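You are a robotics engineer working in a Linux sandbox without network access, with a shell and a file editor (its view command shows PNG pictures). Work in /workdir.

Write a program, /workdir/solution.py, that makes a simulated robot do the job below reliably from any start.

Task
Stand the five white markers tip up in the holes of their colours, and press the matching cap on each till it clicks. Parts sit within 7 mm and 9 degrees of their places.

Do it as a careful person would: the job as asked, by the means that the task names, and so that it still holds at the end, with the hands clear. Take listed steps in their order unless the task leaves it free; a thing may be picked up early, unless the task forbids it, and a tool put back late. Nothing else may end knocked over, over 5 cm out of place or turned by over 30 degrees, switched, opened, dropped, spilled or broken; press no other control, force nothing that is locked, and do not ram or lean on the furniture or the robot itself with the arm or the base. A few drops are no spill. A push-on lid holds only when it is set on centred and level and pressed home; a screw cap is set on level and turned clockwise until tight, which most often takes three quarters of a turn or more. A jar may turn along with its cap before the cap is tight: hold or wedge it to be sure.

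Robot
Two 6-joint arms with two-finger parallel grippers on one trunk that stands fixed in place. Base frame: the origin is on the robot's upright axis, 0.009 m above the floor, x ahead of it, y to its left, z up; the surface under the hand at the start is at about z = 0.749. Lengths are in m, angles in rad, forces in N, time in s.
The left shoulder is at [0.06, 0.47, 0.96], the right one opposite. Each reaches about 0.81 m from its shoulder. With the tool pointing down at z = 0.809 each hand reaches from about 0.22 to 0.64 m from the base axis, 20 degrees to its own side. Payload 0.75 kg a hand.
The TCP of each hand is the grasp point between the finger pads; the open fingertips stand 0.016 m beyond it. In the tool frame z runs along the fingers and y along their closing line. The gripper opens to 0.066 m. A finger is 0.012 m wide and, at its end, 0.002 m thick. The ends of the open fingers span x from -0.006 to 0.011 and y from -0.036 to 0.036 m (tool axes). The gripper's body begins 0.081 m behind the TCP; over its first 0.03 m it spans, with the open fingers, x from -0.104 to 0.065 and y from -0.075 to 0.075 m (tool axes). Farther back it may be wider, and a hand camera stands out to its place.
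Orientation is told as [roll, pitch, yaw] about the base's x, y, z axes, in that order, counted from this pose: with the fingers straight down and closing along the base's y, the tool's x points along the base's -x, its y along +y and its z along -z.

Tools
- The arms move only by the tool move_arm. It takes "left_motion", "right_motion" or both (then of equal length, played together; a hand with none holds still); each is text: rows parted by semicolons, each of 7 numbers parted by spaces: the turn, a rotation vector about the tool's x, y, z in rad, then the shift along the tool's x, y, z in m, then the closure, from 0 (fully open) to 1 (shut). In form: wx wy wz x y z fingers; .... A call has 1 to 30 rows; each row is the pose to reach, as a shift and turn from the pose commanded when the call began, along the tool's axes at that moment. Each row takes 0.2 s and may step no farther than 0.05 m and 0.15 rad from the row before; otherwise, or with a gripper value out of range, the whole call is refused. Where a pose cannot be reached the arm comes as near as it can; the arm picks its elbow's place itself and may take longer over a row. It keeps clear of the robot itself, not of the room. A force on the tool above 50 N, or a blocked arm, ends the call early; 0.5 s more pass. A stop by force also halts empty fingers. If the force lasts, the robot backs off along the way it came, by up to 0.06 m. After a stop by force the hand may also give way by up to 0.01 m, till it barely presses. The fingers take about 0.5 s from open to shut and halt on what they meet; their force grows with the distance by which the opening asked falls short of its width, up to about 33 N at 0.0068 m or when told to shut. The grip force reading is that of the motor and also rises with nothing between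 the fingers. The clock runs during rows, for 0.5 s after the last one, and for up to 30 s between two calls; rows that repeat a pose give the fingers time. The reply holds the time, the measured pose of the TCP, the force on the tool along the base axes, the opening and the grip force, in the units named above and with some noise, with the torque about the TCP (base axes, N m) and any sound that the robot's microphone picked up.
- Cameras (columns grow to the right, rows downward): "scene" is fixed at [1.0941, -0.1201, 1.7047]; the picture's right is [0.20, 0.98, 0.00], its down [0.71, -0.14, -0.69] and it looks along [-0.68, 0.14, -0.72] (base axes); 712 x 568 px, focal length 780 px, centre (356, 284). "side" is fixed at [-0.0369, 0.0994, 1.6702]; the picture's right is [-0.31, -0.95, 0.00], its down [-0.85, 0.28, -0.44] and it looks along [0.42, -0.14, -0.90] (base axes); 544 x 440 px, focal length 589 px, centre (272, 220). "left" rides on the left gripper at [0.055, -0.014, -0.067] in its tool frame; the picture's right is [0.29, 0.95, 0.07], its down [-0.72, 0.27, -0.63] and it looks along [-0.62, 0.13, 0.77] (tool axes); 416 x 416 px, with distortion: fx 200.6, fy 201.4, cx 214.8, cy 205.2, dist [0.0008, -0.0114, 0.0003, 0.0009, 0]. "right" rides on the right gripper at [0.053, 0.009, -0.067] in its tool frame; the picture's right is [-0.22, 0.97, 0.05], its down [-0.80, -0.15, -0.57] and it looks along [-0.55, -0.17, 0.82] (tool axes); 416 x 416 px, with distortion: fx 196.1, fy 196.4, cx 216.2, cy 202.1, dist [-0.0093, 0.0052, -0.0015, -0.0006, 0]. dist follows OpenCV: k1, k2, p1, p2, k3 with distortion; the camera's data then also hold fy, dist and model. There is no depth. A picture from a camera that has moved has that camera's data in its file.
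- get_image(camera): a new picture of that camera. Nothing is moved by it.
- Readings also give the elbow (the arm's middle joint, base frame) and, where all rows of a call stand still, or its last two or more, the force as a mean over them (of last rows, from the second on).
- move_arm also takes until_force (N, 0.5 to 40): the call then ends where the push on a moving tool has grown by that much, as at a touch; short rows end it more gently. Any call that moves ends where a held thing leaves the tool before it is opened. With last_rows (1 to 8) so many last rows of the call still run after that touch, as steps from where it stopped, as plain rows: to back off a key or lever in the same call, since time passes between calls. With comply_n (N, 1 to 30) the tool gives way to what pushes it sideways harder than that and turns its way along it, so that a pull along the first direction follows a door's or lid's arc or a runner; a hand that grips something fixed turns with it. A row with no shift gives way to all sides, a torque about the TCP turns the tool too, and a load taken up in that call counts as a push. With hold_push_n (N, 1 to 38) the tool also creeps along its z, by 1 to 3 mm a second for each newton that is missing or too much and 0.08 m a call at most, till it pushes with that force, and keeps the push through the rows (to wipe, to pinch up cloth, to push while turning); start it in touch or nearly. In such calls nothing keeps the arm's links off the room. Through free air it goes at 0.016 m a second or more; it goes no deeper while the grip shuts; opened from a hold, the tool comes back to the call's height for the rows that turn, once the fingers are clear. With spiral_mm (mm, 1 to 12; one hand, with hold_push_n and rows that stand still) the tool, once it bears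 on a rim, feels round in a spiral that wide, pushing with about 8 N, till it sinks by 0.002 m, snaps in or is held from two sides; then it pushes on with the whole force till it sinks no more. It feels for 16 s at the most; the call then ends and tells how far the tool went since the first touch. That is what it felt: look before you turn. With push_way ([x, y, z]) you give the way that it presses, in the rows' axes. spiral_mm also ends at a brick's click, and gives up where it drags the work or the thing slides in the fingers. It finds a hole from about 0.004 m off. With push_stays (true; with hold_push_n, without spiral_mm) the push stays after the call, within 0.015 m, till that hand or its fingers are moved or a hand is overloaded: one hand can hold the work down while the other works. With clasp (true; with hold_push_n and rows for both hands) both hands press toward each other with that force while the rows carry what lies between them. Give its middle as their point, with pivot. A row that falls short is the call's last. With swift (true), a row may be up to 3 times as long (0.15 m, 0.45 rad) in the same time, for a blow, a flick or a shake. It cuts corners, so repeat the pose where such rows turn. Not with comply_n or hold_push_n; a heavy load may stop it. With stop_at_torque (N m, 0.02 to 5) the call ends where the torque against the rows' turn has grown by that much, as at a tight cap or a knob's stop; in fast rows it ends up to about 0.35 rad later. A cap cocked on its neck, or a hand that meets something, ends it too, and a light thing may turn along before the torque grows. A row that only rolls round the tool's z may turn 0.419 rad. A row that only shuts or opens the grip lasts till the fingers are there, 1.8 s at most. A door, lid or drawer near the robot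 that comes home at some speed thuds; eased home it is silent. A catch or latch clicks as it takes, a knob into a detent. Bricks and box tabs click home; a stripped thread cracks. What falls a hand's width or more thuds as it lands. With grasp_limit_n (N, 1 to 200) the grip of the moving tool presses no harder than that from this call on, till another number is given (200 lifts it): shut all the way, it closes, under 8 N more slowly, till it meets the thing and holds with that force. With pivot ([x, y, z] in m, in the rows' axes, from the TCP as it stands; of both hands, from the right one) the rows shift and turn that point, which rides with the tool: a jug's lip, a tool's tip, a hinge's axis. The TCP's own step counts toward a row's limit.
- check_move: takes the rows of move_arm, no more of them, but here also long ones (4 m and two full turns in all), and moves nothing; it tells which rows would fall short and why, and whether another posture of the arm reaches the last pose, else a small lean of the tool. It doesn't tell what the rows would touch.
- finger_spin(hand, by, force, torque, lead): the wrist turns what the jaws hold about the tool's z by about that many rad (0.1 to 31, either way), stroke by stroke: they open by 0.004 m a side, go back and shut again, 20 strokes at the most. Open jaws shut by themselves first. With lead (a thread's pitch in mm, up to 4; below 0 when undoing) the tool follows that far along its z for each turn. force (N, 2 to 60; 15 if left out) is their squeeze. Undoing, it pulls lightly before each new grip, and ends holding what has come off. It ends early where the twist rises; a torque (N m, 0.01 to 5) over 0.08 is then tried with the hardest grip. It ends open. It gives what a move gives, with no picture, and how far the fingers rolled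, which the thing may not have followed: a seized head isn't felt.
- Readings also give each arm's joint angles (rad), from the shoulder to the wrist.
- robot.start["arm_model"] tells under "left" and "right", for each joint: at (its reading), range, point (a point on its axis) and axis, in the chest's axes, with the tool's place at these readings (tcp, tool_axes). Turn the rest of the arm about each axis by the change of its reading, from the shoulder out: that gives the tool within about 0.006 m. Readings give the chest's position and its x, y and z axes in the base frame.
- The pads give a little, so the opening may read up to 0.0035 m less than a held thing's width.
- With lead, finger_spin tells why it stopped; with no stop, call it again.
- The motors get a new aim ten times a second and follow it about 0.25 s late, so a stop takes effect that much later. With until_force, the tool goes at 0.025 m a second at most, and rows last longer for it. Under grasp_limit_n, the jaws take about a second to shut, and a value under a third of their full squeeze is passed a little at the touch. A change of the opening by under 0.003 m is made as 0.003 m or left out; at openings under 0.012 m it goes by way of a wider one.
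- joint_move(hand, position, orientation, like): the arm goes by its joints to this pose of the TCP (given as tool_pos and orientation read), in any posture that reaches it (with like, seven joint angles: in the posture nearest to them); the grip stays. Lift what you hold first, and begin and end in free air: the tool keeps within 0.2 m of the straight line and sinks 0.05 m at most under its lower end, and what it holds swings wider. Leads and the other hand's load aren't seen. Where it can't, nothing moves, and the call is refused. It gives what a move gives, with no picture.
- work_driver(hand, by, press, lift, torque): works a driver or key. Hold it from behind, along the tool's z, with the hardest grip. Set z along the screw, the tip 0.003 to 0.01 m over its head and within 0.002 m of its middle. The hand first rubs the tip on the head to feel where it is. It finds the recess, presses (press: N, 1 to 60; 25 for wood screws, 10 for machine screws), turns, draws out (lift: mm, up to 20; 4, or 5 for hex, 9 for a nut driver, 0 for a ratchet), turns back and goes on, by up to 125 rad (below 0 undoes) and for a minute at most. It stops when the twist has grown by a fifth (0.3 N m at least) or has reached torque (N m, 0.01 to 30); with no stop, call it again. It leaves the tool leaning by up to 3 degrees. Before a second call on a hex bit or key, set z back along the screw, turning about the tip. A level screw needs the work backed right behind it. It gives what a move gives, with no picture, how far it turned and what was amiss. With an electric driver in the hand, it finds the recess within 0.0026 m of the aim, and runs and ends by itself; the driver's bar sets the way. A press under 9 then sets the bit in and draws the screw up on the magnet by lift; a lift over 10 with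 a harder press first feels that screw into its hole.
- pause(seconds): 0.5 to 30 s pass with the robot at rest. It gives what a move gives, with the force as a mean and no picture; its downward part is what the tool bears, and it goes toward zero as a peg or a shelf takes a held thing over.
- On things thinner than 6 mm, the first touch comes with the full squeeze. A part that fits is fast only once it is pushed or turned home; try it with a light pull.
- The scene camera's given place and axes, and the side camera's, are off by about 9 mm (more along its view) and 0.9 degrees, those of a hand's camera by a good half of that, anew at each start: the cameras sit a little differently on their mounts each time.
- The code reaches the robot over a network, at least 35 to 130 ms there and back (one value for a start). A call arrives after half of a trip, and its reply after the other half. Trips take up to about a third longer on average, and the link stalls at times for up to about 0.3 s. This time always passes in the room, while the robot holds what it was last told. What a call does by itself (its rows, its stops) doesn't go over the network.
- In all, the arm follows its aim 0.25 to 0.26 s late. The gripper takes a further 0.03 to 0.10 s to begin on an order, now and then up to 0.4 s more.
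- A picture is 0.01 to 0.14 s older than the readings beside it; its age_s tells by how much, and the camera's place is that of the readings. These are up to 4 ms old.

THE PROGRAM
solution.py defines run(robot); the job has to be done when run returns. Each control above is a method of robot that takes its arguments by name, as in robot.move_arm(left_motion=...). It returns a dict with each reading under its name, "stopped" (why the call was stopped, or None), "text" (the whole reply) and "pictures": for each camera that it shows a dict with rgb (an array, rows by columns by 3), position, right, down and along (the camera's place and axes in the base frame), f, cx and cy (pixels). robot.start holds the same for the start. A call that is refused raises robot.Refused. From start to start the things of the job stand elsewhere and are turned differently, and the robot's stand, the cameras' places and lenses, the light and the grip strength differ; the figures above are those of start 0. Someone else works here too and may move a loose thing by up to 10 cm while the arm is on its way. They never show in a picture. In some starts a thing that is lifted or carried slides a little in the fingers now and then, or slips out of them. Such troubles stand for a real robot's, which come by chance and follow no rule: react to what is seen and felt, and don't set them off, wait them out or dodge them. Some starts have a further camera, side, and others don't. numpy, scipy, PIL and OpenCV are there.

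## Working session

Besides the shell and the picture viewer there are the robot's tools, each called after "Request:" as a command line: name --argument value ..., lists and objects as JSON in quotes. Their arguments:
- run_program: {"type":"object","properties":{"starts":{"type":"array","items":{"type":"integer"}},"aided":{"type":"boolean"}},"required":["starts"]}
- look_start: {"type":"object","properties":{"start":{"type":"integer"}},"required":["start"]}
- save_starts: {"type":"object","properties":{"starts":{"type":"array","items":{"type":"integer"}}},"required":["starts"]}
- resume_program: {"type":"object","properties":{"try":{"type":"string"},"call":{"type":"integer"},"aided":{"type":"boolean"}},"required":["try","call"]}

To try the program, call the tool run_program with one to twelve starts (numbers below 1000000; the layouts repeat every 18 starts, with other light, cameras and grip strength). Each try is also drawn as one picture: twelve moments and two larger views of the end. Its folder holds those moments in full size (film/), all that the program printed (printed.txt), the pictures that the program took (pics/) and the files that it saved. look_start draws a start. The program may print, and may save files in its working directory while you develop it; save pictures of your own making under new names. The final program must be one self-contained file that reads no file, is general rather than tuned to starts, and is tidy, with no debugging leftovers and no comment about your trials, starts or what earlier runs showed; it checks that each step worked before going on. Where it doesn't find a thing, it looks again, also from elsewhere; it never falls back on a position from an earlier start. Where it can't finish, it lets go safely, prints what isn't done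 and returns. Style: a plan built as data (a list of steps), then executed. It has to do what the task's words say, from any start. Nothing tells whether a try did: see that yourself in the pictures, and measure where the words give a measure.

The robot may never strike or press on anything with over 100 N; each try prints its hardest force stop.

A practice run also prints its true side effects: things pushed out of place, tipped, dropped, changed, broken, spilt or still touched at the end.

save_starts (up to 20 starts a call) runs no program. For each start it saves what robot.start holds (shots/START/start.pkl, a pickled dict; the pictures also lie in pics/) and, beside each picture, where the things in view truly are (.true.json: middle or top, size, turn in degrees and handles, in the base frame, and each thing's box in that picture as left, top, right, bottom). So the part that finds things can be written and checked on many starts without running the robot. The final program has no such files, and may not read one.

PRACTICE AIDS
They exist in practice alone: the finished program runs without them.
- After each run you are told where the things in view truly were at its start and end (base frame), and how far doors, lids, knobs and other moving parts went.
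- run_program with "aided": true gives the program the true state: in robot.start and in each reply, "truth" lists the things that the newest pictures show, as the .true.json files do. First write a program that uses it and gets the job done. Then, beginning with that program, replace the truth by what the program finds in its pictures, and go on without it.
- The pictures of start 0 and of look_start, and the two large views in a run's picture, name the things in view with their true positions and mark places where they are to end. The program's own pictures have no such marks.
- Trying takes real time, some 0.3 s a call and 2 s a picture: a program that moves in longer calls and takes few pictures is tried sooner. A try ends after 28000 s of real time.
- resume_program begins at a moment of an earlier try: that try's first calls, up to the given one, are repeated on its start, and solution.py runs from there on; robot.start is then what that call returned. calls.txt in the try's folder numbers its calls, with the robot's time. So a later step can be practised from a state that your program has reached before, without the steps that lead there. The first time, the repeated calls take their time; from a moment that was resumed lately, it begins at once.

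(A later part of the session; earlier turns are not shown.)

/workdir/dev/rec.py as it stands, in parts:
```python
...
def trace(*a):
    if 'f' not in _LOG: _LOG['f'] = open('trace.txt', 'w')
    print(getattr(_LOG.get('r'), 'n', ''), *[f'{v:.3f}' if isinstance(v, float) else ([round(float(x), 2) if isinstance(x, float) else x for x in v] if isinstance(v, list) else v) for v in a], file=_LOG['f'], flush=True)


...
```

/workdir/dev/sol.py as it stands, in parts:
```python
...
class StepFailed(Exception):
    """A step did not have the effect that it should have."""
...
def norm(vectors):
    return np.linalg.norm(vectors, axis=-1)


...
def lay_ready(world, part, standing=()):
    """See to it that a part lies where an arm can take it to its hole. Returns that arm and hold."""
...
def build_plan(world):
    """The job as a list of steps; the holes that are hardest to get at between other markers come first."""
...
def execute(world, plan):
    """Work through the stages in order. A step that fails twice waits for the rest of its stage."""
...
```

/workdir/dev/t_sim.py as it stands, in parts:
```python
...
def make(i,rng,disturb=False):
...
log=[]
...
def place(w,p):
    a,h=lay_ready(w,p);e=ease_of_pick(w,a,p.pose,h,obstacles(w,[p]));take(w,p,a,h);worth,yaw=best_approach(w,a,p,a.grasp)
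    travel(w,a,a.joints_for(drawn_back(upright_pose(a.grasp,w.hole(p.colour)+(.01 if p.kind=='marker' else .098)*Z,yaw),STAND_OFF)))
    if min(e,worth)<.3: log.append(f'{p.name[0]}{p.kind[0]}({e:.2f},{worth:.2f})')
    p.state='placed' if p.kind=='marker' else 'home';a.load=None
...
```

View /workdir/dev/v.png

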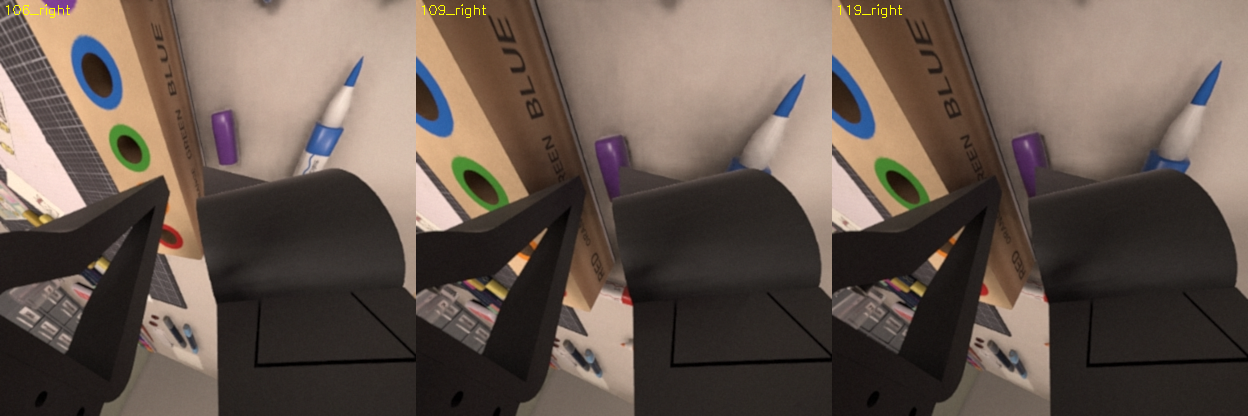

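Request:
run_program --starts '[316,318,319,320,321,322,323,324,325,326,327,328]'

```text
start 316: the program ran to its end; ended at 676 s after 522 calls; force stops 0; side effects: none; picture: runs/034_start316/film.png
truly, at the start (base frame, m): marker stand middle [0.336, 0.198, 0.771], turned -82.0 degrees; red brush marker middle [0.258, 0.382, 0.755], turned 96.0 degrees; orange brush marker middle [0.3, 0.335, 0.755], turned -94.0 degrees; green brush marker middle [0.334, 0.007, 0.755], turned -76.0 degrees; blue brush marker middle [0.342, 0.056, 0.755], turned 104.0 degrees; purple brush marker middle [0.235, 0.218, 0.755], turned -170.0 degrees; red marker cap middle [0.21, 0.039, 0.755], turned 140.0 degrees; orange marker cap middle [0.285, 0.109, 0.755], turned -97.0 degrees; green marker cap middle [0.279, 0.497, 0.755], turned -169.0 degrees; blue marker cap middle [0.325, -0.056, 0.755], turned 2.0 degrees; purple marker cap middle [0.244, -0.082, 0.755], turned 118.0 degrees; flower print scrap middle [0.472, 0.451, 0.75], turned -147.0 degrees; light yellow fine end cap middle [0.53, 0.447, 0.758], turned -138.0 degrees; trial print card middle [0.511, 0.506, 0.751], turned -12.0 degrees; sky blue brush end cap middle [0.385, 0.626, 0.755], turned 3.0 degrees; stamped umbrella card middle [0.532, 0.508, 0.75], turned 1.0 degrees
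truly, at the end (base frame, m): marker stand middle [0.335, 0.2, 0.771], turned -82.0 degrees; red brush marker middle [0.324, 0.276, 0.819], turned 121.0 degrees; orange brush marker middle [0.329, 0.238, 0.819], turned 117.0 degrees; green brush marker middle [0.336, 0.199, 0.819], turned -42.0 degrees; blue brush marker middle [0.341, 0.162, 0.819], turned -48.0 degrees; purple brush marker middle [0.347, 0.123, 0.819], turned -51.0 degrees; red marker cap middle [0.324, 0.276, 0.871], turned -171.0 degrees; orange marker cap middle [0.329, 0.238, 0.871], turned -151.0 degrees; green marker cap middle [0.336, 0.199, 0.871], turned 136.0 degrees; blue marker cap middle [0.341, 0.162, 0.871], turned -172.0 degrees; purple marker cap middle [0.347, 0.123, 0.871], turned -162.0 degrees; white thumb nut middle [0.259, -0.319, 0.778], turned -69.0 degrees; runner cover middle [0.26, -0.321, 0.765], turned -69.0 degrees; flower print scrap middle [0.472, 0.451, 0.75], turned -147.0 degrees; refill middle [0.258, -0.316, 0.76], turned -69.0 degrees; purple runner middle [0.26, -0.321, 0.766], turned -69.0 degrees
truly, parts that move: tape runner roller turns from 0 (shut) to 360 (open) degrees: 0 at the start, 0 to 0 on the way, 0 at the end
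All five markers stand in their holes, capped.

start 318: the program ran to its end; ended at 749 s after 578 calls; force stops 0; side effects: none; picture: runs/034_start318/film.png
truly, at the start (base frame, m): marker stand middle [0.459, 0.078, 0.784], turned -102.0 degrees; red brush marker middle [0.368, 0.249, 0.768], turned 91.0 degrees; orange brush marker middle [0.396, -0.185, 0.768], turned -90.0 degrees; green brush marker middle [0.409, -0.075, 0.768], turned 80.0 degrees; blue brush marker middle [0.434, 0.209, 0.768], turned -91.0 degrees; purple brush marker middle [0.329, 0.156, 0.768], turned 174.0 degrees; red marker cap middle [0.304, -0.149, 0.768], turned -84.0 degrees; orange marker cap middle [0.289, 0.163, 0.768], turned 128.0 degrees; green marker cap middle [0.365, 0.003, 0.768], turned 153.0 degrees; blue marker cap middle [0.385, 0.105, 0.768], turned 135.0 degrees; purple marker cap middle [0.342, 0.305, 0.768], turned -98.0 degrees; white thumb nut middle [0.333, -0.404, 0.792], turned -51.0 degrees; runner cover middle [0.335, -0.405, 0.778], turned -51.0 degrees; refill middle [0.332, -0.401, 0.773], turned -51.0 degrees; purple runner middle [0.335, -0.405, 0.78], turned -51.0 degrees; flower print scrap middle [0.617, 0.313, 0.763], turned -154.0 degrees
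truly, at the end (base frame, m): marker stand middle [0.461, 0.08, 0.784], turned -102.0 degrees; red brush marker middle [0.477, 0.154, 0.83], turned -100.0 degrees; orange brush marker middle [0.468, 0.116, 0.83], turned -64.0 degrees; green brush marker middle [0.461, 0.08, 0.83], turned -72.0 degrees; blue brush marker middle [0.454, 0.043, 0.83], turned -102.0 degrees; purple brush marker middle [0.445, 0.007, 0.83], turned -102.0 degrees; red marker cap middle [0.477, 0.154, 0.88], turned 153.0 degrees; orange marker cap middle [0.468, 0.116, 0.88], turned 163.0 degrees; green marker cap middle [0.461, 0.08, 0.88], turned 167.0 degrees; blue marker cap middle [0.454, 0.043, 0.88], turned 166.0 degrees; purple marker cap middle [0.445, 0.007, 0.88], turned 171.0 degrees; white thumb nut middle [0.333, -0.404, 0.792], turned -51.0 degrees; runner cover middle [0.335, -0.405, 0.778], turned -51.0 degrees; refill middle [0.332, -0.401, 0.773], turned -51.0 degrees; purple runner middle [0.335, -0.405, 0.78], turned -51.0 degrees; cassette middle [0.493, -0.41, 0.769], turned -43.0 degrees
truly, parts that move: tape runner roller turns from 0 (shut) to 360 (open) degrees: 0 at the start, 0 to 0 on the way, 0 at the end
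Trying to put the green cap on: the green cap is no longer where it was.
All five markers stand in their holes, capped.

start 319: the program ran to its end; ended at 755 s after 534 calls; force stops 0; side effects: none; picture: runs/034_start319/film.png
truly, at the start (base frame, m): marker stand middle [0.367, -0.252, 0.787], turned -177.0 degrees; red brush marker middle [0.366, 0.153, 0.772], turned 75.0 degrees; orange brush marker middle [0.285, -0.011, 0.772], turned -172.0 degrees; green brush marker middle [0.37, 0.231, 0.772], turned -93.0 degrees; blue brush marker middle [0.38, -0.19, 0.772], turned -90.0 degrees; purple brush marker middle [0.372, -0.106, 0.772], turned 96.0 degrees; red marker cap middle [0.342, 0.271, 0.772], turned -43.0 degrees; orange marker cap middle [0.426, 0.087, 0.772], turned -14.0 degrees; green marker cap middle [0.335, -0.032, 0.772], turned -76.0 degrees; blue marker cap middle [0.384, 0.017, 0.772], turned -112.0 degrees; purple marker cap middle [0.365, 0.057, 0.772], turned 29.0 degrees; happy easter strip middle [0.65, 0.007, 0.767], turned -135.0 degrees; grid paper middle [0.657, 0.035, 0.767], turned -94.0 degrees; flower print scrap middle [0.576, 0.266, 0.767], turned -153.0 degrees; white thumb nut middle [0.289, -0.442, 0.797], turned -96.0 degrees; runner cover middle [0.288, -0.444, 0.783], turned -96.0 degrees
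truly, at the end (base frame, m): marker stand middle [0.367, -0.252, 0.787], turned -177.0 degrees; red brush marker middle [0.442, -0.248, 0.834], turned 3.0 degrees; orange brush marker middle [0.403, -0.25, 0.834], turned 1.0 degrees; green brush marker middle [0.368, -0.253, 0.834], turned 3.0 degrees; blue brush marker middle [0.33, -0.254, 0.834], turned 1.0 degrees; purple brush marker middle [0.292, -0.256, 0.834], turned 23.0 degrees; red marker cap middle [0.442, -0.248, 0.883], turned -60.0 degrees; orange marker cap middle [0.403, -0.25, 0.883], turned -69.0 degrees; green marker cap middle [0.368, -0.253, 0.883], turned -85.0 degrees; blue marker cap middle [0.33, -0.254, 0.883], turned -95.0 degrees; purple marker cap middle [0.292, -0.256, 0.883], turned -77.0 degrees; white thumb nut middle [0.289, -0.442, 0.797], turned -96.0 degrees; runner cover middle [0.288, -0.444, 0.783], turned -96.0 degrees; refill middle [0.289, -0.439, 0.777], turned -96.0 degrees; purple runner middle [0.288, -0.444, 0.784], turned -96.0 degrees; cassette middle [0.461, -0.457, 0.773], turned -50.0 degrees
All five markers stand in their holes, capped.

start 320: the program ran to its end; ended at 767 s after 529 calls; force stops 0; side effects: none; picture: runs/034_start320/film.png
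truly, at the start (base frame, m): marker stand middle [0.424, 0.137, 0.778], turned 84.0 degrees; red brush marker middle [0.445, -0.02, 0.763], turned -91.0 degrees; orange brush marker middle [0.435, 0.346, 0.763], turned -105.0 degrees; green brush marker middle [0.342, 0.13, 0.763], turned 175.0 degrees; blue brush marker middle [0.442, 0.267, 0.763], turned -88.0 degrees; purple brush marker middle [0.417, -0.063, 0.763], turned -95.0 degrees; red marker cap middle [0.518, -0.143, 0.763], turned 120.0 degrees; orange marker cap middle [0.334, 0.343, 0.763], turned -98.0 degrees; green marker cap middle [0.431, 0.444, 0.763], turned -86.0 degrees; blue marker cap middle [0.53, -0.068, 0.763], turned -90.0 degrees; purple marker cap middle [0.326, 0.259, 0.763], turned -159.0 degrees; white thumb nut middle [0.386, -0.332, 0.784], turned -94.0 degrees; runner cover middle [0.386, -0.334, 0.771], turned -94.0 degrees; refill middle [0.386, -0.33, 0.767], turned -94.0 degrees; purple runner middle [0.386, -0.334, 0.773], turned -94.0 degrees; flower print scrap middle [0.641, 0.389, 0.758], turned -152.0 degrees
truly, at the end (base frame, m): marker stand middle [0.424, 0.137, 0.778], turned 84.0 degrees; red brush marker middle [0.416, 0.061, 0.825], turned -87.0 degrees; orange brush marker middle [0.42, 0.099, 0.825], turned -97.0 degrees; green brush marker middle [0.425, 0.136, 0.825], turned -96.0 degrees; blue brush marker middle [0.429, 0.174, 0.825], turned -92.0 degrees; purple brush marker middle [0.433, 0.212, 0.825], turned -86.0 degrees; red marker cap middle [0.416, 0.061, 0.875], turned -168.0 degrees; orange marker cap middle [0.42, 0.099, 0.875], turned 172.0 degrees; green marker cap middle [0.425, 0.136, 0.875], turned 164.0 degrees; blue marker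 cap middle [0.429, 0.174, 0.875], turned 137.0 degrees; purple marker cap middle [0.433, 0.212, 0.875], turned -175.0 degrees; white thumb nut middle [0.386, -0.332, 0.784], turned -94.0 degrees; runner cover middle [0.386, -0.334, 0.771], turned -94.0 degrees; refill middle [0.386, -0.33, 0.767], turned -94.0 degrees; purple runner middle [0.386, -0.334, 0.773], turned -94.0 degrees; cassette middle [0.521, -0.345, 0.764], turned -50.0 degrees
truly, parts that move: tape runner roller turns from 0 (shut) to 360 (open) degrees: -0 at the start, -0 to -0 on the way, -0 at the end
Trying to stand the purple marker in its hole: the purple marker is no longer where it was.
All five markers stand in their holes, capped.

start 321: the program ran to its end; ended at 716 s after 487 calls; force stops 0; side effects: none; picture: runs/034_start321/film.png
truly, at the start (base frame, m): marker stand middle [0.43, 0.049, 0.786], turned -89.0 degrees; red brush marker middle [0.371, -0.222, 0.77], turned 97.0 degrees; orange brush marker middle [0.315, 0.147, 0.77], turned -102.0 degrees; green brush marker middle [0.371, 0.238, 0.77], turned 71.0 degrees; blue brush marker middle [0.303, -0.104, 0.77], turned 85.0 degrees; purple brush marker middle [0.312, -0.014, 0.77], turned -11.0 degrees; red marker cap middle [0.455, 0.201, 0.77], turned -100.0 degrees; orange marker cap middle [0.416, -0.115, 0.77], turned 105.0 degrees; green marker cap middle [0.324, -0.167, 0.77], turned 176.0 degrees; blue marker cap middle [0.428, 0.313, 0.77], turned 126.0 degrees; purple marker cap middle [0.262, -0.01, 0.77], turned 38.0 degrees; flower print scrap middle [0.582, 0.267, 0.764], turned -156.0 degrees; white thumb nut middle [0.284, -0.396, 0.79], turned -39.0 degrees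; light yellow fine end cap middle [0.639, 0.254, 0.772], turned -147.0 degrees; grid paper middle [0.652, 0.033, 0.764], turned -97.0 degrees; happy easter strip middle [0.643, 0.005, 0.765], turned -138.0 degrees
truly, at the end (base frame, m): marker stand middle [0.43, 0.049, 0.786], turned -89.0 degrees; red brush marker middle [0.43, 0.126, 0.834], turned -58.0 degrees; orange brush marker middle [0.431, 0.088, 0.834], turned -91.0 degrees; green brush marker middle [0.431, 0.05, 0.834], turned -89.0 degrees; blue brush marker middle [0.431, 0.01, 0.834], turned -93.0 degrees; purple brush marker middle [0.431, -0.029, 0.834], turned -90.0 degrees; red marker cap middle [0.43, 0.126, 0.885], turned -159.0 degrees; orange marker cap middle [0.431, 0.088, 0.885], turned -170.0 degrees; green marker cap middle [0.431, 0.05, 0.885], turned -163.0 degrees; blue marker cap middle [0.431, 0.01, 0.885], turned -180.0 degrees; purple marker cap middle [0.431, -0.029, 0.885], turned -180.0 degrees; white thumb nut middle [0.284, -0.396, 0.79], turned -39.0 degrees; runner cover middle [0.286, -0.397, 0.778], turned -39.0 degrees; refill middle [0.282, -0.395, 0.773], turned -39.0 degrees; purple runner middle [0.286, -0.397, 0.779], turned -39.0 degrees; cassette middle [0.416, -0.5, 0.771], turned -43.0 degrees
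truly, parts that move: tape runner roller turns from 0 (shut) to 360 (open) degrees: 0 at the start, 0 to 0 on the way, 0 at the end
Trying to stand the blue marker in its hole: the blue marker is no longer where it was.
All five markers stand in their holes, capped.

start 322: the program ran to its end; ended at 628 s after 470 calls; force stops 0; side effects: none; picture: runs/034_start322/film.png
truly, at the start (base frame, m): marker stand middle [0.454, 0.049, 0.79], turned -94.0 degrees; red brush marker middle [0.413, 0.199, 0.774], turned -85.0 degrees; orange brush marker middle [0.339, 0.244, 0.774], turned 89.0 degrees; green brush marker middle [0.424, -0.092, 0.774], turned -88.0 degrees; blue brush marker middle [0.425, -0.13, 0.774], turned -89.0 degrees; purple brush marker middle [0.383, 0.093, 0.774], turned -9.0 degrees; red marker cap middle [0.31, -0.084, 0.774], turned 61.0 degrees; orange marker cap middle [0.436, 0.26, 0.774], turned 1.0 degrees; green marker cap middle [0.333, 0.015, 0.774], turned 44.0 degrees; blue marker cap middle [0.285, 0.051, 0.774], turned -45.0 degrees; purple marker cap middle [0.354, -0.211, 0.774], turned -57.0 degrees; white thumb nut middle [0.338, -0.423, 0.798], turned -65.0 degrees; runner cover middle [0.339, -0.425, 0.784], turned -65.0 degrees; refill middle [0.336, -0.421, 0.779], turned -65.0 degrees; cassette middle [0.459, -0.398, 0.775], turned -111.0 degrees; purple runner middle [0.339, -0.425, 0.786], turned -65.0 degrees
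truly, at the end (base frame, m): marker stand middle [0.454, 0.049, 0.79], turned -94.0 degrees; red brush marker middle [0.461, 0.127, 0.838], turned -97.0 degrees; orange brush marker middle [0.457, 0.088, 0.838], turned -91.0 degrees; green brush marker middle [0.454, 0.05, 0.838], turned -89.0 degrees; blue brush marker middle [0.452, 0.009, 0.838], turned -96.0 degrees; purple brush marker middle [0.449, -0.029, 0.838], turned -94.0 degrees; red marker cap middle [0.461, 0.127, 0.889], turned -176.0 degrees; orange marker cap middle [0.457, 0.088, 0.889], turned 156.0 degrees; green marker cap middle [0.454, 0.05, 0.889], turned 160.0 degrees; blue marker cap middle [0.452, 0.009, 0.889], turned -146.0 degrees; purple marker cap middle [0.449, -0.029, 0.889], turned 134.0 degrees; white thumb nut middle [0.338, -0.423, 0.798], turned -65.0 degrees; runner cover middle [0.339, -0.425, 0.784], turned -65.0 degrees; refill middle [0.336, -0.421, 0.779], turned -65.0 degrees; purple runner middle [0.339, -0.425, 0.786], turned -65.0 degrees; cassette middle [0.459, -0.398, 0.775], turned -111.0 degrees
All five markers stand in their holes, capped.

start 323: the program ran to its end; ended at 734 s after 540 calls; force stops 0; side effects: none; picture: runs/034_start323/film.png
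truly, at the start (base frame, m): marker stand middle [0.543, 0.026, 0.773], turned -167.0 degrees; red brush marker middle [0.432, -0.173, 0.756], turned 102.0 degrees; orange brush marker middle [0.447, 0.143, 0.756], turned -91.0 degrees; green brush marker middle [0.378, 0.026, 0.756], turned -173.0 degrees; blue brush marker middle [0.438, -0.105, 0.756], turned 78.0 degrees; purple brush marker middle [0.458, 0.227, 0.756], turned -121.0 degrees; red marker cap middle [0.439, -0.246, 0.756], turned -142.0 degrees; orange marker cap middle [0.349, -0.258, 0.756], turned -37.0 degrees; green marker cap middle [0.356, 0.288, 0.756], turned -117.0 degrees; blue marker cap middle [0.315, 0.084, 0.756], turned 142.0 degrees; purple marker cap middle [0.503, 0.273, 0.756], turned -101.0 degrees; white thumb nut middle [0.35, -0.389, 0.777], turned -84.0 degrees; runner cover middle [0.35, -0.391, 0.765], turned -84.0 degrees; refill middle [0.349, -0.387, 0.76], turned -84.0 degrees; purple runner middle [0.35, -0.391, 0.766], turned -84.0 degrees; clear tape runner middle [0.704, -0.22, 0.761], turned -93.0 degrees
truly, at the end (base frame, m): marker stand middle [0.543, 0.026, 0.773], turned -166.0 degrees; red brush marker middle [0.617, 0.044, 0.822], turned -152.0 degrees; orange brush marker middle [0.58, 0.036, 0.822], turned -169.0 degrees; green brush marker middle [0.543, 0.026, 0.821], turned -17.0 degrees; blue brush marker middle [0.505, 0.017, 0.82], turned 3.0 degrees; purple brush marker middle [0.468, 0.007, 0.82], turned -165.0 degrees; red marker cap middle [0.616, 0.044, 0.873], turned 111.0 degrees; orange marker cap middle [0.58, 0.036, 0.872], turned -92.0 degrees; green marker cap middle [0.542, 0.026, 0.871], turned 117.0 degrees; blue marker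 cap middle [0.504, 0.018, 0.871], turned 104.0 degrees; purple marker cap middle [0.467, 0.007, 0.87], turned 88.0 degrees; white thumb nut middle [0.35, -0.389, 0.777], turned -84.0 degrees; runner cover middle [0.35, -0.391, 0.765], turned -84.0 degrees; refill middle [0.349, -0.387, 0.76], turned -84.0 degrees; purple runner middle [0.35, -0.391, 0.766], turned -84.0 degrees; cassette middle [0.515, -0.462, 0.757], turned -132.0 degrees
truly, parts that move: tape runner roller turns from 0 (shut) to 360 (open) degrees: 0 at the start, 0 to 0 on the way, 0 at the end
Trying to stand the orange marker in its hole: the orange marker is no longer where it was.
All five markers stand in their holes, capped.

start 324: the program ran to its end; ended at 725 s after 501 calls; force stops 0; side effects: none; picture: runs/034_start324/film.png
truly, at the start (base frame, m): marker stand middle [0.422, 0.051, 0.773], turned -91.0 degrees; red brush marker middle [0.396, 0.196, 0.757], turned 95.0 degrees; orange brush marker middle [0.375, -0.184, 0.757], turned 72.0 degrees; green brush marker middle [0.348, 0.244, 0.757], turned -75.0 degrees; blue brush marker middle [0.322, 0.007, 0.757], turned 23.0 degrees; purple brush marker middle [0.416, -0.089, 0.757], turned 90.0 degrees; red marker cap middle [0.489, -0.133, 0.757], turned -6.0 degrees; orange marker cap middle [0.338, 0.281, 0.757], turned 30.0 degrees; green marker cap middle [0.281, -0.03, 0.757], turned 123.0 degrees; blue marker cap middle [0.448, 0.27, 0.757], turned -73.0 degrees; purple marker cap middle [0.483, 0.082, 0.757], turned -79.0 degrees; white thumb nut middle [0.388, -0.387, 0.778], turned -80.0 degrees; runner cover middle [0.388, -0.389, 0.765], turned -80.0 degrees; refill middle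 [0.388, -0.385, 0.761], turned -80.0 degrees; purple runner middle [0.388, -0.389, 0.767], turned -80.0 degrees; cassette middle [0.486, -0.379, 0.758], turned -88.0 degrees
truly, at the end (base frame, m): marker stand middle [0.423, 0.051, 0.773], turned -91.0 degrees; red brush marker middle [0.424, 0.128, 0.821], turned -90.0 degrees; orange brush marker middle [0.423, 0.09, 0.821], turned -72.0 degrees; green brush marker middle [0.423, 0.051, 0.821], turned -94.0 degrees; blue brush marker middle [0.422, 0.012, 0.821], turned -87.0 degrees; purple brush marker middle [0.421, -0.027, 0.821], turned -86.0 degrees; red marker cap middle [0.424, 0.128, 0.873], turned 177.0 degrees; orange marker cap middle [0.423, 0.09, 0.873], turned 146.0 degrees; green marker cap middle [0.423, 0.051, 0.873], turned -170.0 degrees; blue marker cap middle [0.422, 0.012, 0.873], turned 149.0 degrees; purple marker cap middle [0.421, -0.027, 0.873], turned -92.0 degrees; white thumb nut middle [0.388, -0.387, 0.778], turned -80.0 degrees; runner cover middle [0.388, -0.389, 0.765], turned -80.0 degrees; refill middle [0.388, -0.385, 0.761], turned -80.0 degrees; purple runner middle [0.388, -0.389, 0.767], turned -80.0 degrees; cassette middle [0.486, -0.379, 0.758], turned -88.0 degrees
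truly, parts that move: tape runner roller turns from 0 (shut) to 360 (open) degrees: 0 at the start, 0 to 0 on the way, 0 at the end
Trying to stand the orange marker in its hole: the orange marker is no longer where it was.
All five markers stand in their holes, capped.

start 325: the program ran to its end; ended at 724 s after 552 calls; force stops 0; side effects: none; picture: runs/034_start325/film.png
truly, at the start (base frame, m): marker stand middle [0.548, 0.132, 0.789], turned 173.0 degrees; red brush marker middle [0.371, 0.09, 0.772], turned -3.0 degrees; orange brush marker middle [0.469, 0.242, 0.772], turned 103.0 degrees; green brush marker middle [0.457, -0.024, 0.772], turned 96.0 degrees; blue brush marker middle [0.497, 0.046, 0.772], turned -106.0 degrees; purple brush marker middle [0.471, 0.333, 0.772], turned 108.0 degrees; red marker cap middle [0.356, -0.173, 0.772], turned -147.0 degrees; orange marker cap middle [0.36, 0.229, 0.772], turned -41.0 degrees; green marker cap middle [0.38, 0.289, 0.772], turned 63.0 degrees; blue marker cap middle [0.344, -0.086, 0.772], turned -113.0 degrees; purple marker cap middle [0.558, 0.317, 0.772], turned 105.0 degrees; white thumb nut middle [0.405, -0.351, 0.794], turned -47.0 degrees; runner cover middle [0.407, -0.353, 0.781], turned -47.0 degrees; refill middle [0.404, -0.349, 0.776], turned -47.0 degrees; purple runner middle [0.407, -0.353, 0.783], turned -47.0 degrees
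truly, at the end (base frame, m): marker stand middle [0.547, 0.132, 0.789], turned 173.0 degrees; red brush marker middle [0.623, 0.123, 0.838], turned -152.0 degrees; orange brush marker middle [0.584, 0.127, 0.837], turned -177.0 degrees; green brush marker middle [0.546, 0.132, 0.837], turned 173.0 degrees; blue brush marker middle [0.508, 0.137, 0.836], turned 174.0 degrees; purple brush marker middle [0.471, 0.141, 0.836], turned 174.0 degrees; red marker cap middle [0.622, 0.123, 0.888], turned 87.0 degrees; orange marker cap middle [0.584, 0.127, 0.887], turned 94.0 degrees; green marker cap middle [0.545, 0.132, 0.887], turned 104.0 degrees; blue marker cap middle [0.508, 0.137, 0.886], turned 68.0 degrees; purple marker cap middle [0.47, 0.141, 0.886], turned 60.0 degrees; white thumb nut middle [0.405, -0.351, 0.794], turned -47.0 degrees; runner cover middle [0.407, -0.353, 0.781], turned -47.0 degrees; refill middle [0.404, -0.349, 0.776], turned -47.0 degrees; purple runner middle [0.407, -0.353, 0.783], turned -47.0 degrees; cassette middle [0.524, -0.34, 0.774], turned -47.0 degrees
truly, parts that move: tape runner roller turns from 0 (shut) to 360 (open) degrees: 0 at the start, 0 to 0 on the way, 0 at the end
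All five markers stand in their holes, capped.

start 326: the program ran to its end; ended at 641 s after 484 calls; force stops 0; side effects: none; picture: runs/034_start326/film.png
truly, at the start (base frame, m): marker stand middle [0.4, 0.188, 0.781], turned -84.0 degrees; red brush marker middle [0.359, 0.041, 0.765], turned -85.0 degrees; orange brush marker middle [0.368, -0.01, 0.765], turned 82.0 degrees; green brush marker middle [0.214, 0.258, 0.765], turned 8.0 degrees; blue brush marker middle [0.341, 0.423, 0.765], turned -99.0 degrees; purple brush marker middle [0.328, 0.324, 0.765], turned -70.0 degrees; red marker cap middle [0.269, 0.099, 0.765], turned -90.0 degrees; orange marker cap middle [0.312, -0.056, 0.765], turned -35.0 degrees; green marker cap middle [0.333, 0.223, 0.765], turned -54.0 degrees; blue marker cap middle [0.229, 0.147, 0.765], turned 159.0 degrees; purple marker cap middle [0.283, 0.202, 0.765], turned 10.0 degrees; cassette middle [0.39, -0.213, 0.766], turned -22.0 degrees; flower print scrap middle [0.507, 0.466, 0.76], turned -147.0 degrees; sky blue brush end cap middle [0.418, 0.638, 0.765], turned 4.0 degrees; slate grey brush end cap middle [0.469, 0.64, 0.765], turned 11.0 degrees; trial print card middle [0.546, 0.521, 0.76], turned -11.0 degrees
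truly, at the end (base frame, m): marker stand middle [0.4, 0.189, 0.781], turned -84.0 degrees; red brush marker middle [0.392, 0.268, 0.83], turned -75.0 degrees; orange brush marker middle [0.396, 0.228, 0.83], turned -84.0 degrees; green brush marker middle [0.401, 0.189, 0.83], turned -83.0 degrees; blue brush marker middle [0.405, 0.15, 0.83], turned -84.0 degrees; purple brush marker middle [0.409, 0.111, 0.83], turned -86.0 degrees; red marker cap middle [0.392, 0.268, 0.882], turned -163.0 degrees; orange marker cap middle [0.396, 0.228, 0.882], turned -164.0 degrees; green marker cap middle [0.401, 0.189, 0.882], turned -179.0 degrees; blue marker cap middle [0.405, 0.15, 0.882], turned -176.0 degrees; purple marker cap middle [0.409, 0.111, 0.882], turned 152.0 degrees; white thumb nut middle [0.326, -0.319, 0.787], turned -37.0 degrees; runner cover middle [0.328, -0.32, 0.774], turned -37.0 degrees; refill middle [0.324, -0.318, 0.769], turned -37.0 degrees; purple runner middle [0.328, -0.32, 0.776], turned -37.0 degrees; flower print scrap middle [0.507, 0.466, 0.76], turned -147.0 degrees
truly, parts that move: tape runner roller turns from 0 (shut) to 360 (open) degrees: 0 at the start, 0 to 0 on the way, 0 at the end
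Trying to stand the red marker in its hole: the red marker is no longer where it was.
All five markers stand in their holes, capped.

start 327: the program ran to its end; ended at 712 s after 521 calls; force stops 0; side effects: none; picture: runs/034_start327/film.png
truly, at the start (base frame, m): marker stand middle [0.517, 0.137, 0.776], turned -16.0 degrees; red brush marker middle [0.366, 0.092, 0.759], turned -174.0 degrees; orange brush marker middle [0.418, -0.053, 0.759], turned -71.0 degrees; green brush marker middle [0.462, 0.062, 0.759], turned -93.0 degrees; blue brush marker middle [0.42, 0.293, 0.759], turned -85.0 degrees; purple brush marker middle [0.416, 0.25, 0.759], turned -84.0 degrees; red marker cap middle [0.525, -0.063, 0.759], turned 139.0 degrees; orange marker cap middle [0.475, 0.431, 0.759], turned 3.0 degrees; green marker cap middle [0.414, 0.368, 0.759], turned -180.0 degrees; blue marker cap middle [0.424, -0.139, 0.759], turned -40.0 degrees; purple marker cap middle [0.319, 0.155, 0.759], turned -151.0 degrees; flower print scrap middle [0.619, 0.373, 0.754], turned -146.0 degrees; light yellow fine end cap middle [0.678, 0.369, 0.761], turned -137.0 degrees; trial print card middle [0.657, 0.428, 0.754], turned -10.0 degrees; sky blue brush end cap middle [0.552, 0.571, 0.759], turned 3.0 degrees; stamped umbrella card middle [0.678, 0.43, 0.754], turned 2.0 degrees
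truly, at the end (base frame, m): marker stand middle [0.517, 0.137, 0.776], turned -16.0 degrees; red brush marker middle [0.442, 0.158, 0.823], turned 163.0 degrees; orange brush marker middle [0.479, 0.148, 0.823], turned 161.0 degrees; green brush marker middle [0.517, 0.137, 0.824], turned 159.0 degrees; blue brush marker middle [0.553, 0.126, 0.824], turned 173.0 degrees; purple brush marker middle [0.59, 0.114, 0.825], turned -175.0 degrees; red marker cap middle [0.442, 0.158, 0.873], turned 140.0 degrees; orange marker cap middle [0.479, 0.148, 0.874], turned 74.0 degrees; green marker cap middle [0.516, 0.137, 0.874], turned 82.0 degrees; blue marker cap middle [0.553, 0.126, 0.875], turned 173.0 degrees; purple marker cap middle [0.59, 0.114, 0.875], turned 132.0 degrees; white thumb nut middle [0.422, -0.299, 0.781], turned -111.0 degrees; runner cover middle [0.421, -0.301, 0.768], turned -111.0 degrees; refill middle [0.423, -0.296, 0.763], turned -111.0 degrees; purple runner middle [0.421, -0.301, 0.769], turned -111.0 degrees; sky blue brush end cap middle [0.552, 0.571, 0.759], turned 3.0 degrees
truly, parts that move: tape runner roller turns from 0 (shut) to 360 (open) degrees: 0 at the start, 0 to 0 on the way, 0 at the end
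All five markers stand in their holes, capped.

start 328: the program ran to its end; ended at 774 s after 566 calls; force stops 0; side effects: none; picture: runs/034_start328/film.png
truly, at the start (base frame, m): marker stand middle [0.46, 0.112, 0.786], turned -87.0 degrees; red brush marker middle [0.473, -0.042, 0.77], turned -95.0 degrees; orange brush marker middle [0.429, 0.24, 0.77], turned -85.0 degrees; green brush marker middle [0.402, 0.269, 0.77], turned -86.0 degrees; blue brush marker middle [0.434, -0.078, 0.77], turned -84.0 degrees; purple brush marker middle [0.388, 0.141, 0.77], turned -161.0 degrees; red marker cap middle [0.337, -0.089, 0.77], turned -48.0 degrees; orange marker cap middle [0.39, 0.001, 0.77], turned 179.0 degrees; green marker cap middle [0.38, 0.347, 0.77], turned -146.0 degrees; blue marker cap middle [0.544, -0.091, 0.77], turned -146.0 degrees; purple marker cap middle [0.349, 0.057, 0.77], turned -132.0 degrees; flower print scrap middle [0.616, 0.359, 0.764], turned -148.0 degrees; white thumb nut middle [0.393, -0.359, 0.793], turned -55.0 degrees; runner cover middle [0.395, -0.361, 0.779], turned -55.0 degrees; sky blue brush end cap middle [0.533, 0.534, 0.77], turned 2.0 degrees; light yellow fine end cap middle [0.673, 0.354, 0.772], turned -139.0 degrees
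truly, at the end (base frame, m): marker stand middle [0.459, 0.112, 0.786], turned -86.0 degrees; red brush marker middle [0.454, 0.192, 0.835], turned -85.0 degrees; orange brush marker middle [0.457, 0.152, 0.835], turned -87.0 degrees; green brush marker middle [0.459, 0.112, 0.835], turned -85.0 degrees; blue brush marker middle [0.462, 0.073, 0.835], turned -74.0 degrees; purple brush marker middle [0.465, 0.034, 0.835], turned -85.0 degrees; red marker cap middle [0.454, 0.192, 0.888], turned -179.0 degrees; orange marker cap middle [0.457, 0.152, 0.888], turned -149.0 degrees; green marker cap middle [0.459, 0.112, 0.888], turned -177.0 degrees; blue marker cap middle [0.462, 0.073, 0.888], turned -167.0 degrees; purple marker cap middle [0.465, 0.034, 0.888], turned -179.0 degrees; white thumb nut middle [0.393, -0.359, 0.793], turned -55.0 degrees; runner cover middle [0.395, -0.361, 0.779], turned -55.0 degrees; refill middle [0.392, -0.357, 0.774], turned -55.0 degrees; purple runner middle [0.395, -0.361, 0.781], turned -55.0 degrees; cassette middle [0.553, -0.34, 0.771], turned -31.0 degrees
truly, parts that move: tape runner roller turns from 0 (shut) to 360 (open) degrees: 0 at the start, 0 to 0 on the way, -0 at the end
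All five markers stand in their holes, capped.
```

```bash
cd /workdir; python - <<'E'
import glob,re,numpy as np,collections
np.set_printoptions(precision=2,suppress=True)
def nums(l): return np.array([float(x) for x in re.findall(r'-?\d+\.\d*',l)])
D=collections.defaultdict(list)
for f in sorted(glob.glob('runs/034_*/trace.txt')+glob.glob('runs/027_*/trace.txt')):
    s=f[14:17];c=collections.Counter();step=None
    for l in list(open(f))+['0 STEP end']:
        t=l.split();v=nums(l)
        if t[1]=='STEP':
            for k in ('probe','covered','press'):
                if c[k]: D[k+' per '+step].append((-c[k],s))
            c.clear();step=t[2]
        c[t[1]]+=1
        if t[1]=='coax' and '034' in f: D['-coax'].append((-round(np.hypot(*v[:2]),1),s))
        if t[1]=='lined': D['lined match'].append((v[3],s));D['-lined z'].append((-abs(v[2]),s))
        if t[1]=='take' and len(v)>3 and v[3]>.1: D['take'].append((v[3],s))
        if t[1]=='load': D['load'].append((max(v[13:15]),s))
        if t[1]=='hole': D['-hole'].append((-round(np.linalg.norm(v[:3]),1),s))
        if t[1]=='calibrated': D['cal'].append((int(t[3]),s))
        if t[1]=='identify' and int(t[0])<72 and len(v): w=sorted(v)+[0];D['ident '+t[3]].append((w[-2],s));D['margin '+t[3]].append((round(w[-2]-(w[-3] if len(w)>2 else 0),2),s))
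for k,v in D.items(): print(k,len(v),' '.join(f'{a}@{b}' for a,b in sorted(v)[:7]))
E
cd dev; cat > t_sw.py <<'E'
import t_sim
from t_sim import *
def place2(w,p):
    a,h=lay_ready(w,p);p.fetches[a]+=1
    if a.side==BAD: raise StepFailed('bad'+p.name[0]+p.kind[0])
    p.fetches[a]-=1;place(w,p)
sol.stand_marker=sol.put_cap_on=place2
for i,BAD in ((10,'right'),(0,'left'),(4,'right')):
    log.clear();w=make(i,np.random.default_rng(i));execute(w,sol.build_plan(w));print(i,BAD,' '.join(log),[p.name for p in w.parts if p.state=='lying'])
E
python t_sw.py
```

```text
cal 48 8@316 10@236 10@243 11@237 11@240 11@244 11@325
ident marker 120 0.78@316 0.81@240 0.82@328 0.83@316 0.83@318 0.83@328 0.84@238
margin marker 120 0.04@233 0.16@242 0.16@242 0.16@243 0.16@318 0.18@236 0.18@237
ident cap 120 0.65@240 0.65@325 0.66@235 0.73@237 0.74@237 0.74@321 0.75@240
margin cap 120 0.11@239 0.19@316 0.19@323 0.2@316 0.23@324 0.31@235 0.34@235
take 685 0.772@316 0.774@242 0.792@328 0.825@326 0.83@243 0.847@328 0.855@316
load 899 0.6@316 0.66@316 0.68@237 0.69@242 0.71@322 0.72@237 0.72@316
-hole 120 -2.6@318 -2.2@318 -1.9@322 -1.9@325 -1.8@243 -1.8@325 -1.7@243
lined match 244 0.777@324 0.78@324 0.798@325 0.804@324 0.831@236 0.833@322 0.836@239
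-lined z 244 -1.7@316 -1.5@325 -1.4@237 -1.1@324 -1.0@320 -1.0@322 -1.0@325
probe per stand 120 -8@327 -6@235 -6@235 -6@237 -6@318 -6@322 -6@325
probe per put 120 -2@235 -2@241 -2@318 -2@326 -1@233 -1@233 -1@233
covered per press 120 -3@234 -2@235 -2@236 -2@238 -1@233 -1@233 -1@233
press per press 120 -5@233 -5@236 -5@236 -5@241 -5@242 -5@318 -5@319
-coax 60 -2.3@316 -2.2@327 -2.0@327 -1.8@319 -1.8@320 -1.7@323 -1.6@319
10 right om> pm> oc> rm> !badbc. !badbc. rc> !badpc. !badpc. bc> []
0 left pc> !badrm. !badrm. gm> !badgm. !badgm. !badbm. !badbm. !badrm. !badrm. !badgm. !badgm. bm> rm> rm(0.95,0.12) gm> rc> !badrc. !badrc. !badoc. !badoc. gc> !badbc. !badbc. !badpc. !badpc. oc> bc> pc> []
4 right pm> rm> om> gm> bm> !badbm. !badbm. bm> rc> oc> bc> !badbc. !badbc. pc> bc> []
```

```bash
cd /workdir && cat > dev/t_pr.py <<'E'
import glob,re,numpy as np,collections
np.set_printoptions(precision=1,suppress=True,linewidth=200)
def nums(l): return np.array([float(x) for x in re.findall(r'-?\d+\.\d*',l)])
C=collections.Counter();rows=[]
for f in sorted(f for k in ('018','019','026','027','034') for f in glob.glob(f'/workdir/runs/{k}_*/trace.txt')):
    s=f[23:26];P=[];step=None
    for l in list(open(f))+['0 STEP end']:
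        t=l.split();v=nums(l)
        if t[1]=='STEP':
            if step=='stand' and P: C[len(P)]+=1;rows.append((s,col,arm,len(P),P,g,ld,hole,wd))
            P=[];step=t[2];col=t[4] if len(t)>4 else ''
        if t[1]=='plan': arm=t[5]+str(v[3:4])
        if t[1]=='gripped': g=v[7:10];wd=v[0]
        if t[1]=='load': ld=v[9:13]
        if t[1]=='hole': hole=v[:3]
        if t[1]=='probe': P.append(v[:3])
print(sorted(C.items()))
for r in rows:
    if r[3]>2: print(r[:4],'xs',np.array([p[0] for p in r[4]]),'grip',r[5],'load',r[6],'hole',r[7])
X=np.array([(p[0],p[1],i==len(r[4])-1) for r in rows for i,p in enumerate(r[4]) if i==0])
for lo in (-1.5,-1,-.5,0,.5,1): k=(X[:,0]>=lo)&(X[:,0]<lo+.5);print(lo,k.sum(),X[k,2].mean())
E
python dev/t_pr.py
```

```text
[(1, 178), (2, 43), (3, 5), (4, 1), (5, 3), (6, 9), (8, 2)]
('108', 'orange', 'right[0.]', 8) xs [ 0.1  1.9  0.1  0.4  1.1  0.8 -0.3 -0.4] grip [51.5 -0.6 32.1] load [ 51.3   0.8  31.9 -24.4] hole [-0.2 -0.1  0.2]
('202', 'orange', 'left[-0.1]', 3) xs [ 1.5 -0.2 -0.6] grip [50.1  1.5 34. ] load [ 51.5  -0.2  33.4 -22.5] hole [-0.  -1.4  0.2]
('212', 'green', 'left[0.]', 3) xs [ 0.5  0.4 -1.7] grip [48.4  0.8 31.9] load [ 48.6  -0.2  31.8 -23.7] hole [ 0.1 -0.4  0.3]
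('214', 'red', 'left[0.]', 6) xs [ 2.5 -0.4  1.5  2.6  0.7  0.2] grip [50.4 -0.8 32.9] load [ 50.2  -0.2  32.7 -23.9] hole [-0.4 -0.4 -0.3]
('214', 'green', 'right[-0.1]', 3) xs [ 1.  -0.2 -2.2] grip [50.2 -1.4 34.9] load [ 51.3  -0.3  34.6 -24.1] hole [-1.8 -0.2 -0.4]
('214', 'blue', 'right[0.]', 5) xs [ 0.1  0.6  1.8  1.3 -1.7] grip [50.9 -0.4 33.8] load [ 50.9  -0.5  33.9 -24.4] hole [-1.6 -0.3 -0.8]
('216', 'blue', 'left[-0.1]', 4) xs [ 0.9 -0.6  0.7 -1.2] grip [48.7 -0.9 34.1] load [ 51.1  -0.2  33.4 -24. ] hole [-0.2 -1.1  0.2]
('229', 'blue', 'right[0.]', 3) xs [ 0.9  0.2 -0.4] grip [48.3  0.1 31.2] load [ 48.6   0.3  31.1 -24. ] hole [ 1.  -0.6 -0.3]
('230', 'red', 'right[0.]', 5) xs [ 0.8 -0.3  1.5  0.7 -1.7] grip [48.1 -0.6 32.2] load [ 48.9  -0.   31.6 -24.1] hole [ 0.5  0.4 -0.2]
('232', 'blue', 'right[0.]', 6) xs [0.8 0.3 0.4 0.9 1.1 0.3] grip [49.9 -0.6 31.8] load [ 50.3  -0.   32.2 -24.6] hole [-1.1  0.4 -0.2]
('235', 'red', 'left[0.]', 6) xs [ 1.   0.1  1.3  0.1  1.6 -0.3] grip [48.9  0.1 32. ] load [ 50.2   0.   31.2 -23.5] hole [ 0.1 -0.3  0.2]
('235', 'purple', 'left[0.1]', 6) xs [ 2.2  2.   0.7  0.6  1.  -0.3] grip [49.2  1.1 34.1] load [ 50.2  -0.2  33.2 -23.9] hole [ 0.3 -0.1  0.1]
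('237', 'blue', 'left[0.]', 6) xs [ 0.4 -1.  -0.3  0.5  0.3 -1.1] grip [49.9  0.6 32.4] load [ 51.2  -0.5  30.3 -17.6] hole [0.2 0.6 0.2]
('241', 'orange', 'left[0.]', 3) xs [ 0.1 -0.2 -1.5] grip [50.   0.  33.3] load [ 51.2  -0.4  33.8 -23.8] hole [-0.3 -0.5  0.1]
('316', 'orange', 'left[0.]', 5) xs [ 0.2 -1.5 -2.3 -0.5  1.1] grip [50.8  1.  33.1] load [ 50.1   0.1  34.1 -25.8] hole [ 0.2 -0.8  0.3]
('318', 'green', 'right[0.]', 6) xs [1.8 0.5 0.9 1.2 0.7 1.2] grip [48.5  0.3 32.6] load [ 49.2   0.   31.8 -23.6] hole [-1.9  1.2  0.1]
('322', 'green', 'right[-0.1]', 6) xs [ 0.1  0.6  0.8  1.1  1.  -0.5] grip [50.6 -0.4 33.5] load [ 50.7   0.   33.  -24.4] hole [-0.9 -0.4 -1.6]
('325', 'orange', 'left[0.]', 6) xs [ 0.9 -0.8 -0.2  0.6  1.  -1.1] grip [48.9 -0.9 33.7] load [ 50.2  -0.2  33.3 -24.4] hole [0.2 0.6 0.9]
('325', 'purple', 'left[0.1]', 6) xs [1.  0.2 1.3 1.8 1.3 0. ] grip [48.1 -1.6 35.3] load [ 49.3  -0.1  33.7 -24.3] hole [1.1 1.1 0.4]
('327', 'red', 'left[0.]', 8) xs [ 0.1  0.5  0.1 -0.4  0.5  0.2  0.7  0.9] grip [50.4 -0.5 32. ] load [ 50.7  -0.2  32.5 -22.9] hole [ 0.1  0.  -0.2]
-1.5 30 0.9666666666666667
-1 60 0.9833333333333333
-0.5 41 0.975609756097561
0 39 0.5897435897435898
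0.5 24 0.20833333333333334
1 12 0.08333333333333333
```

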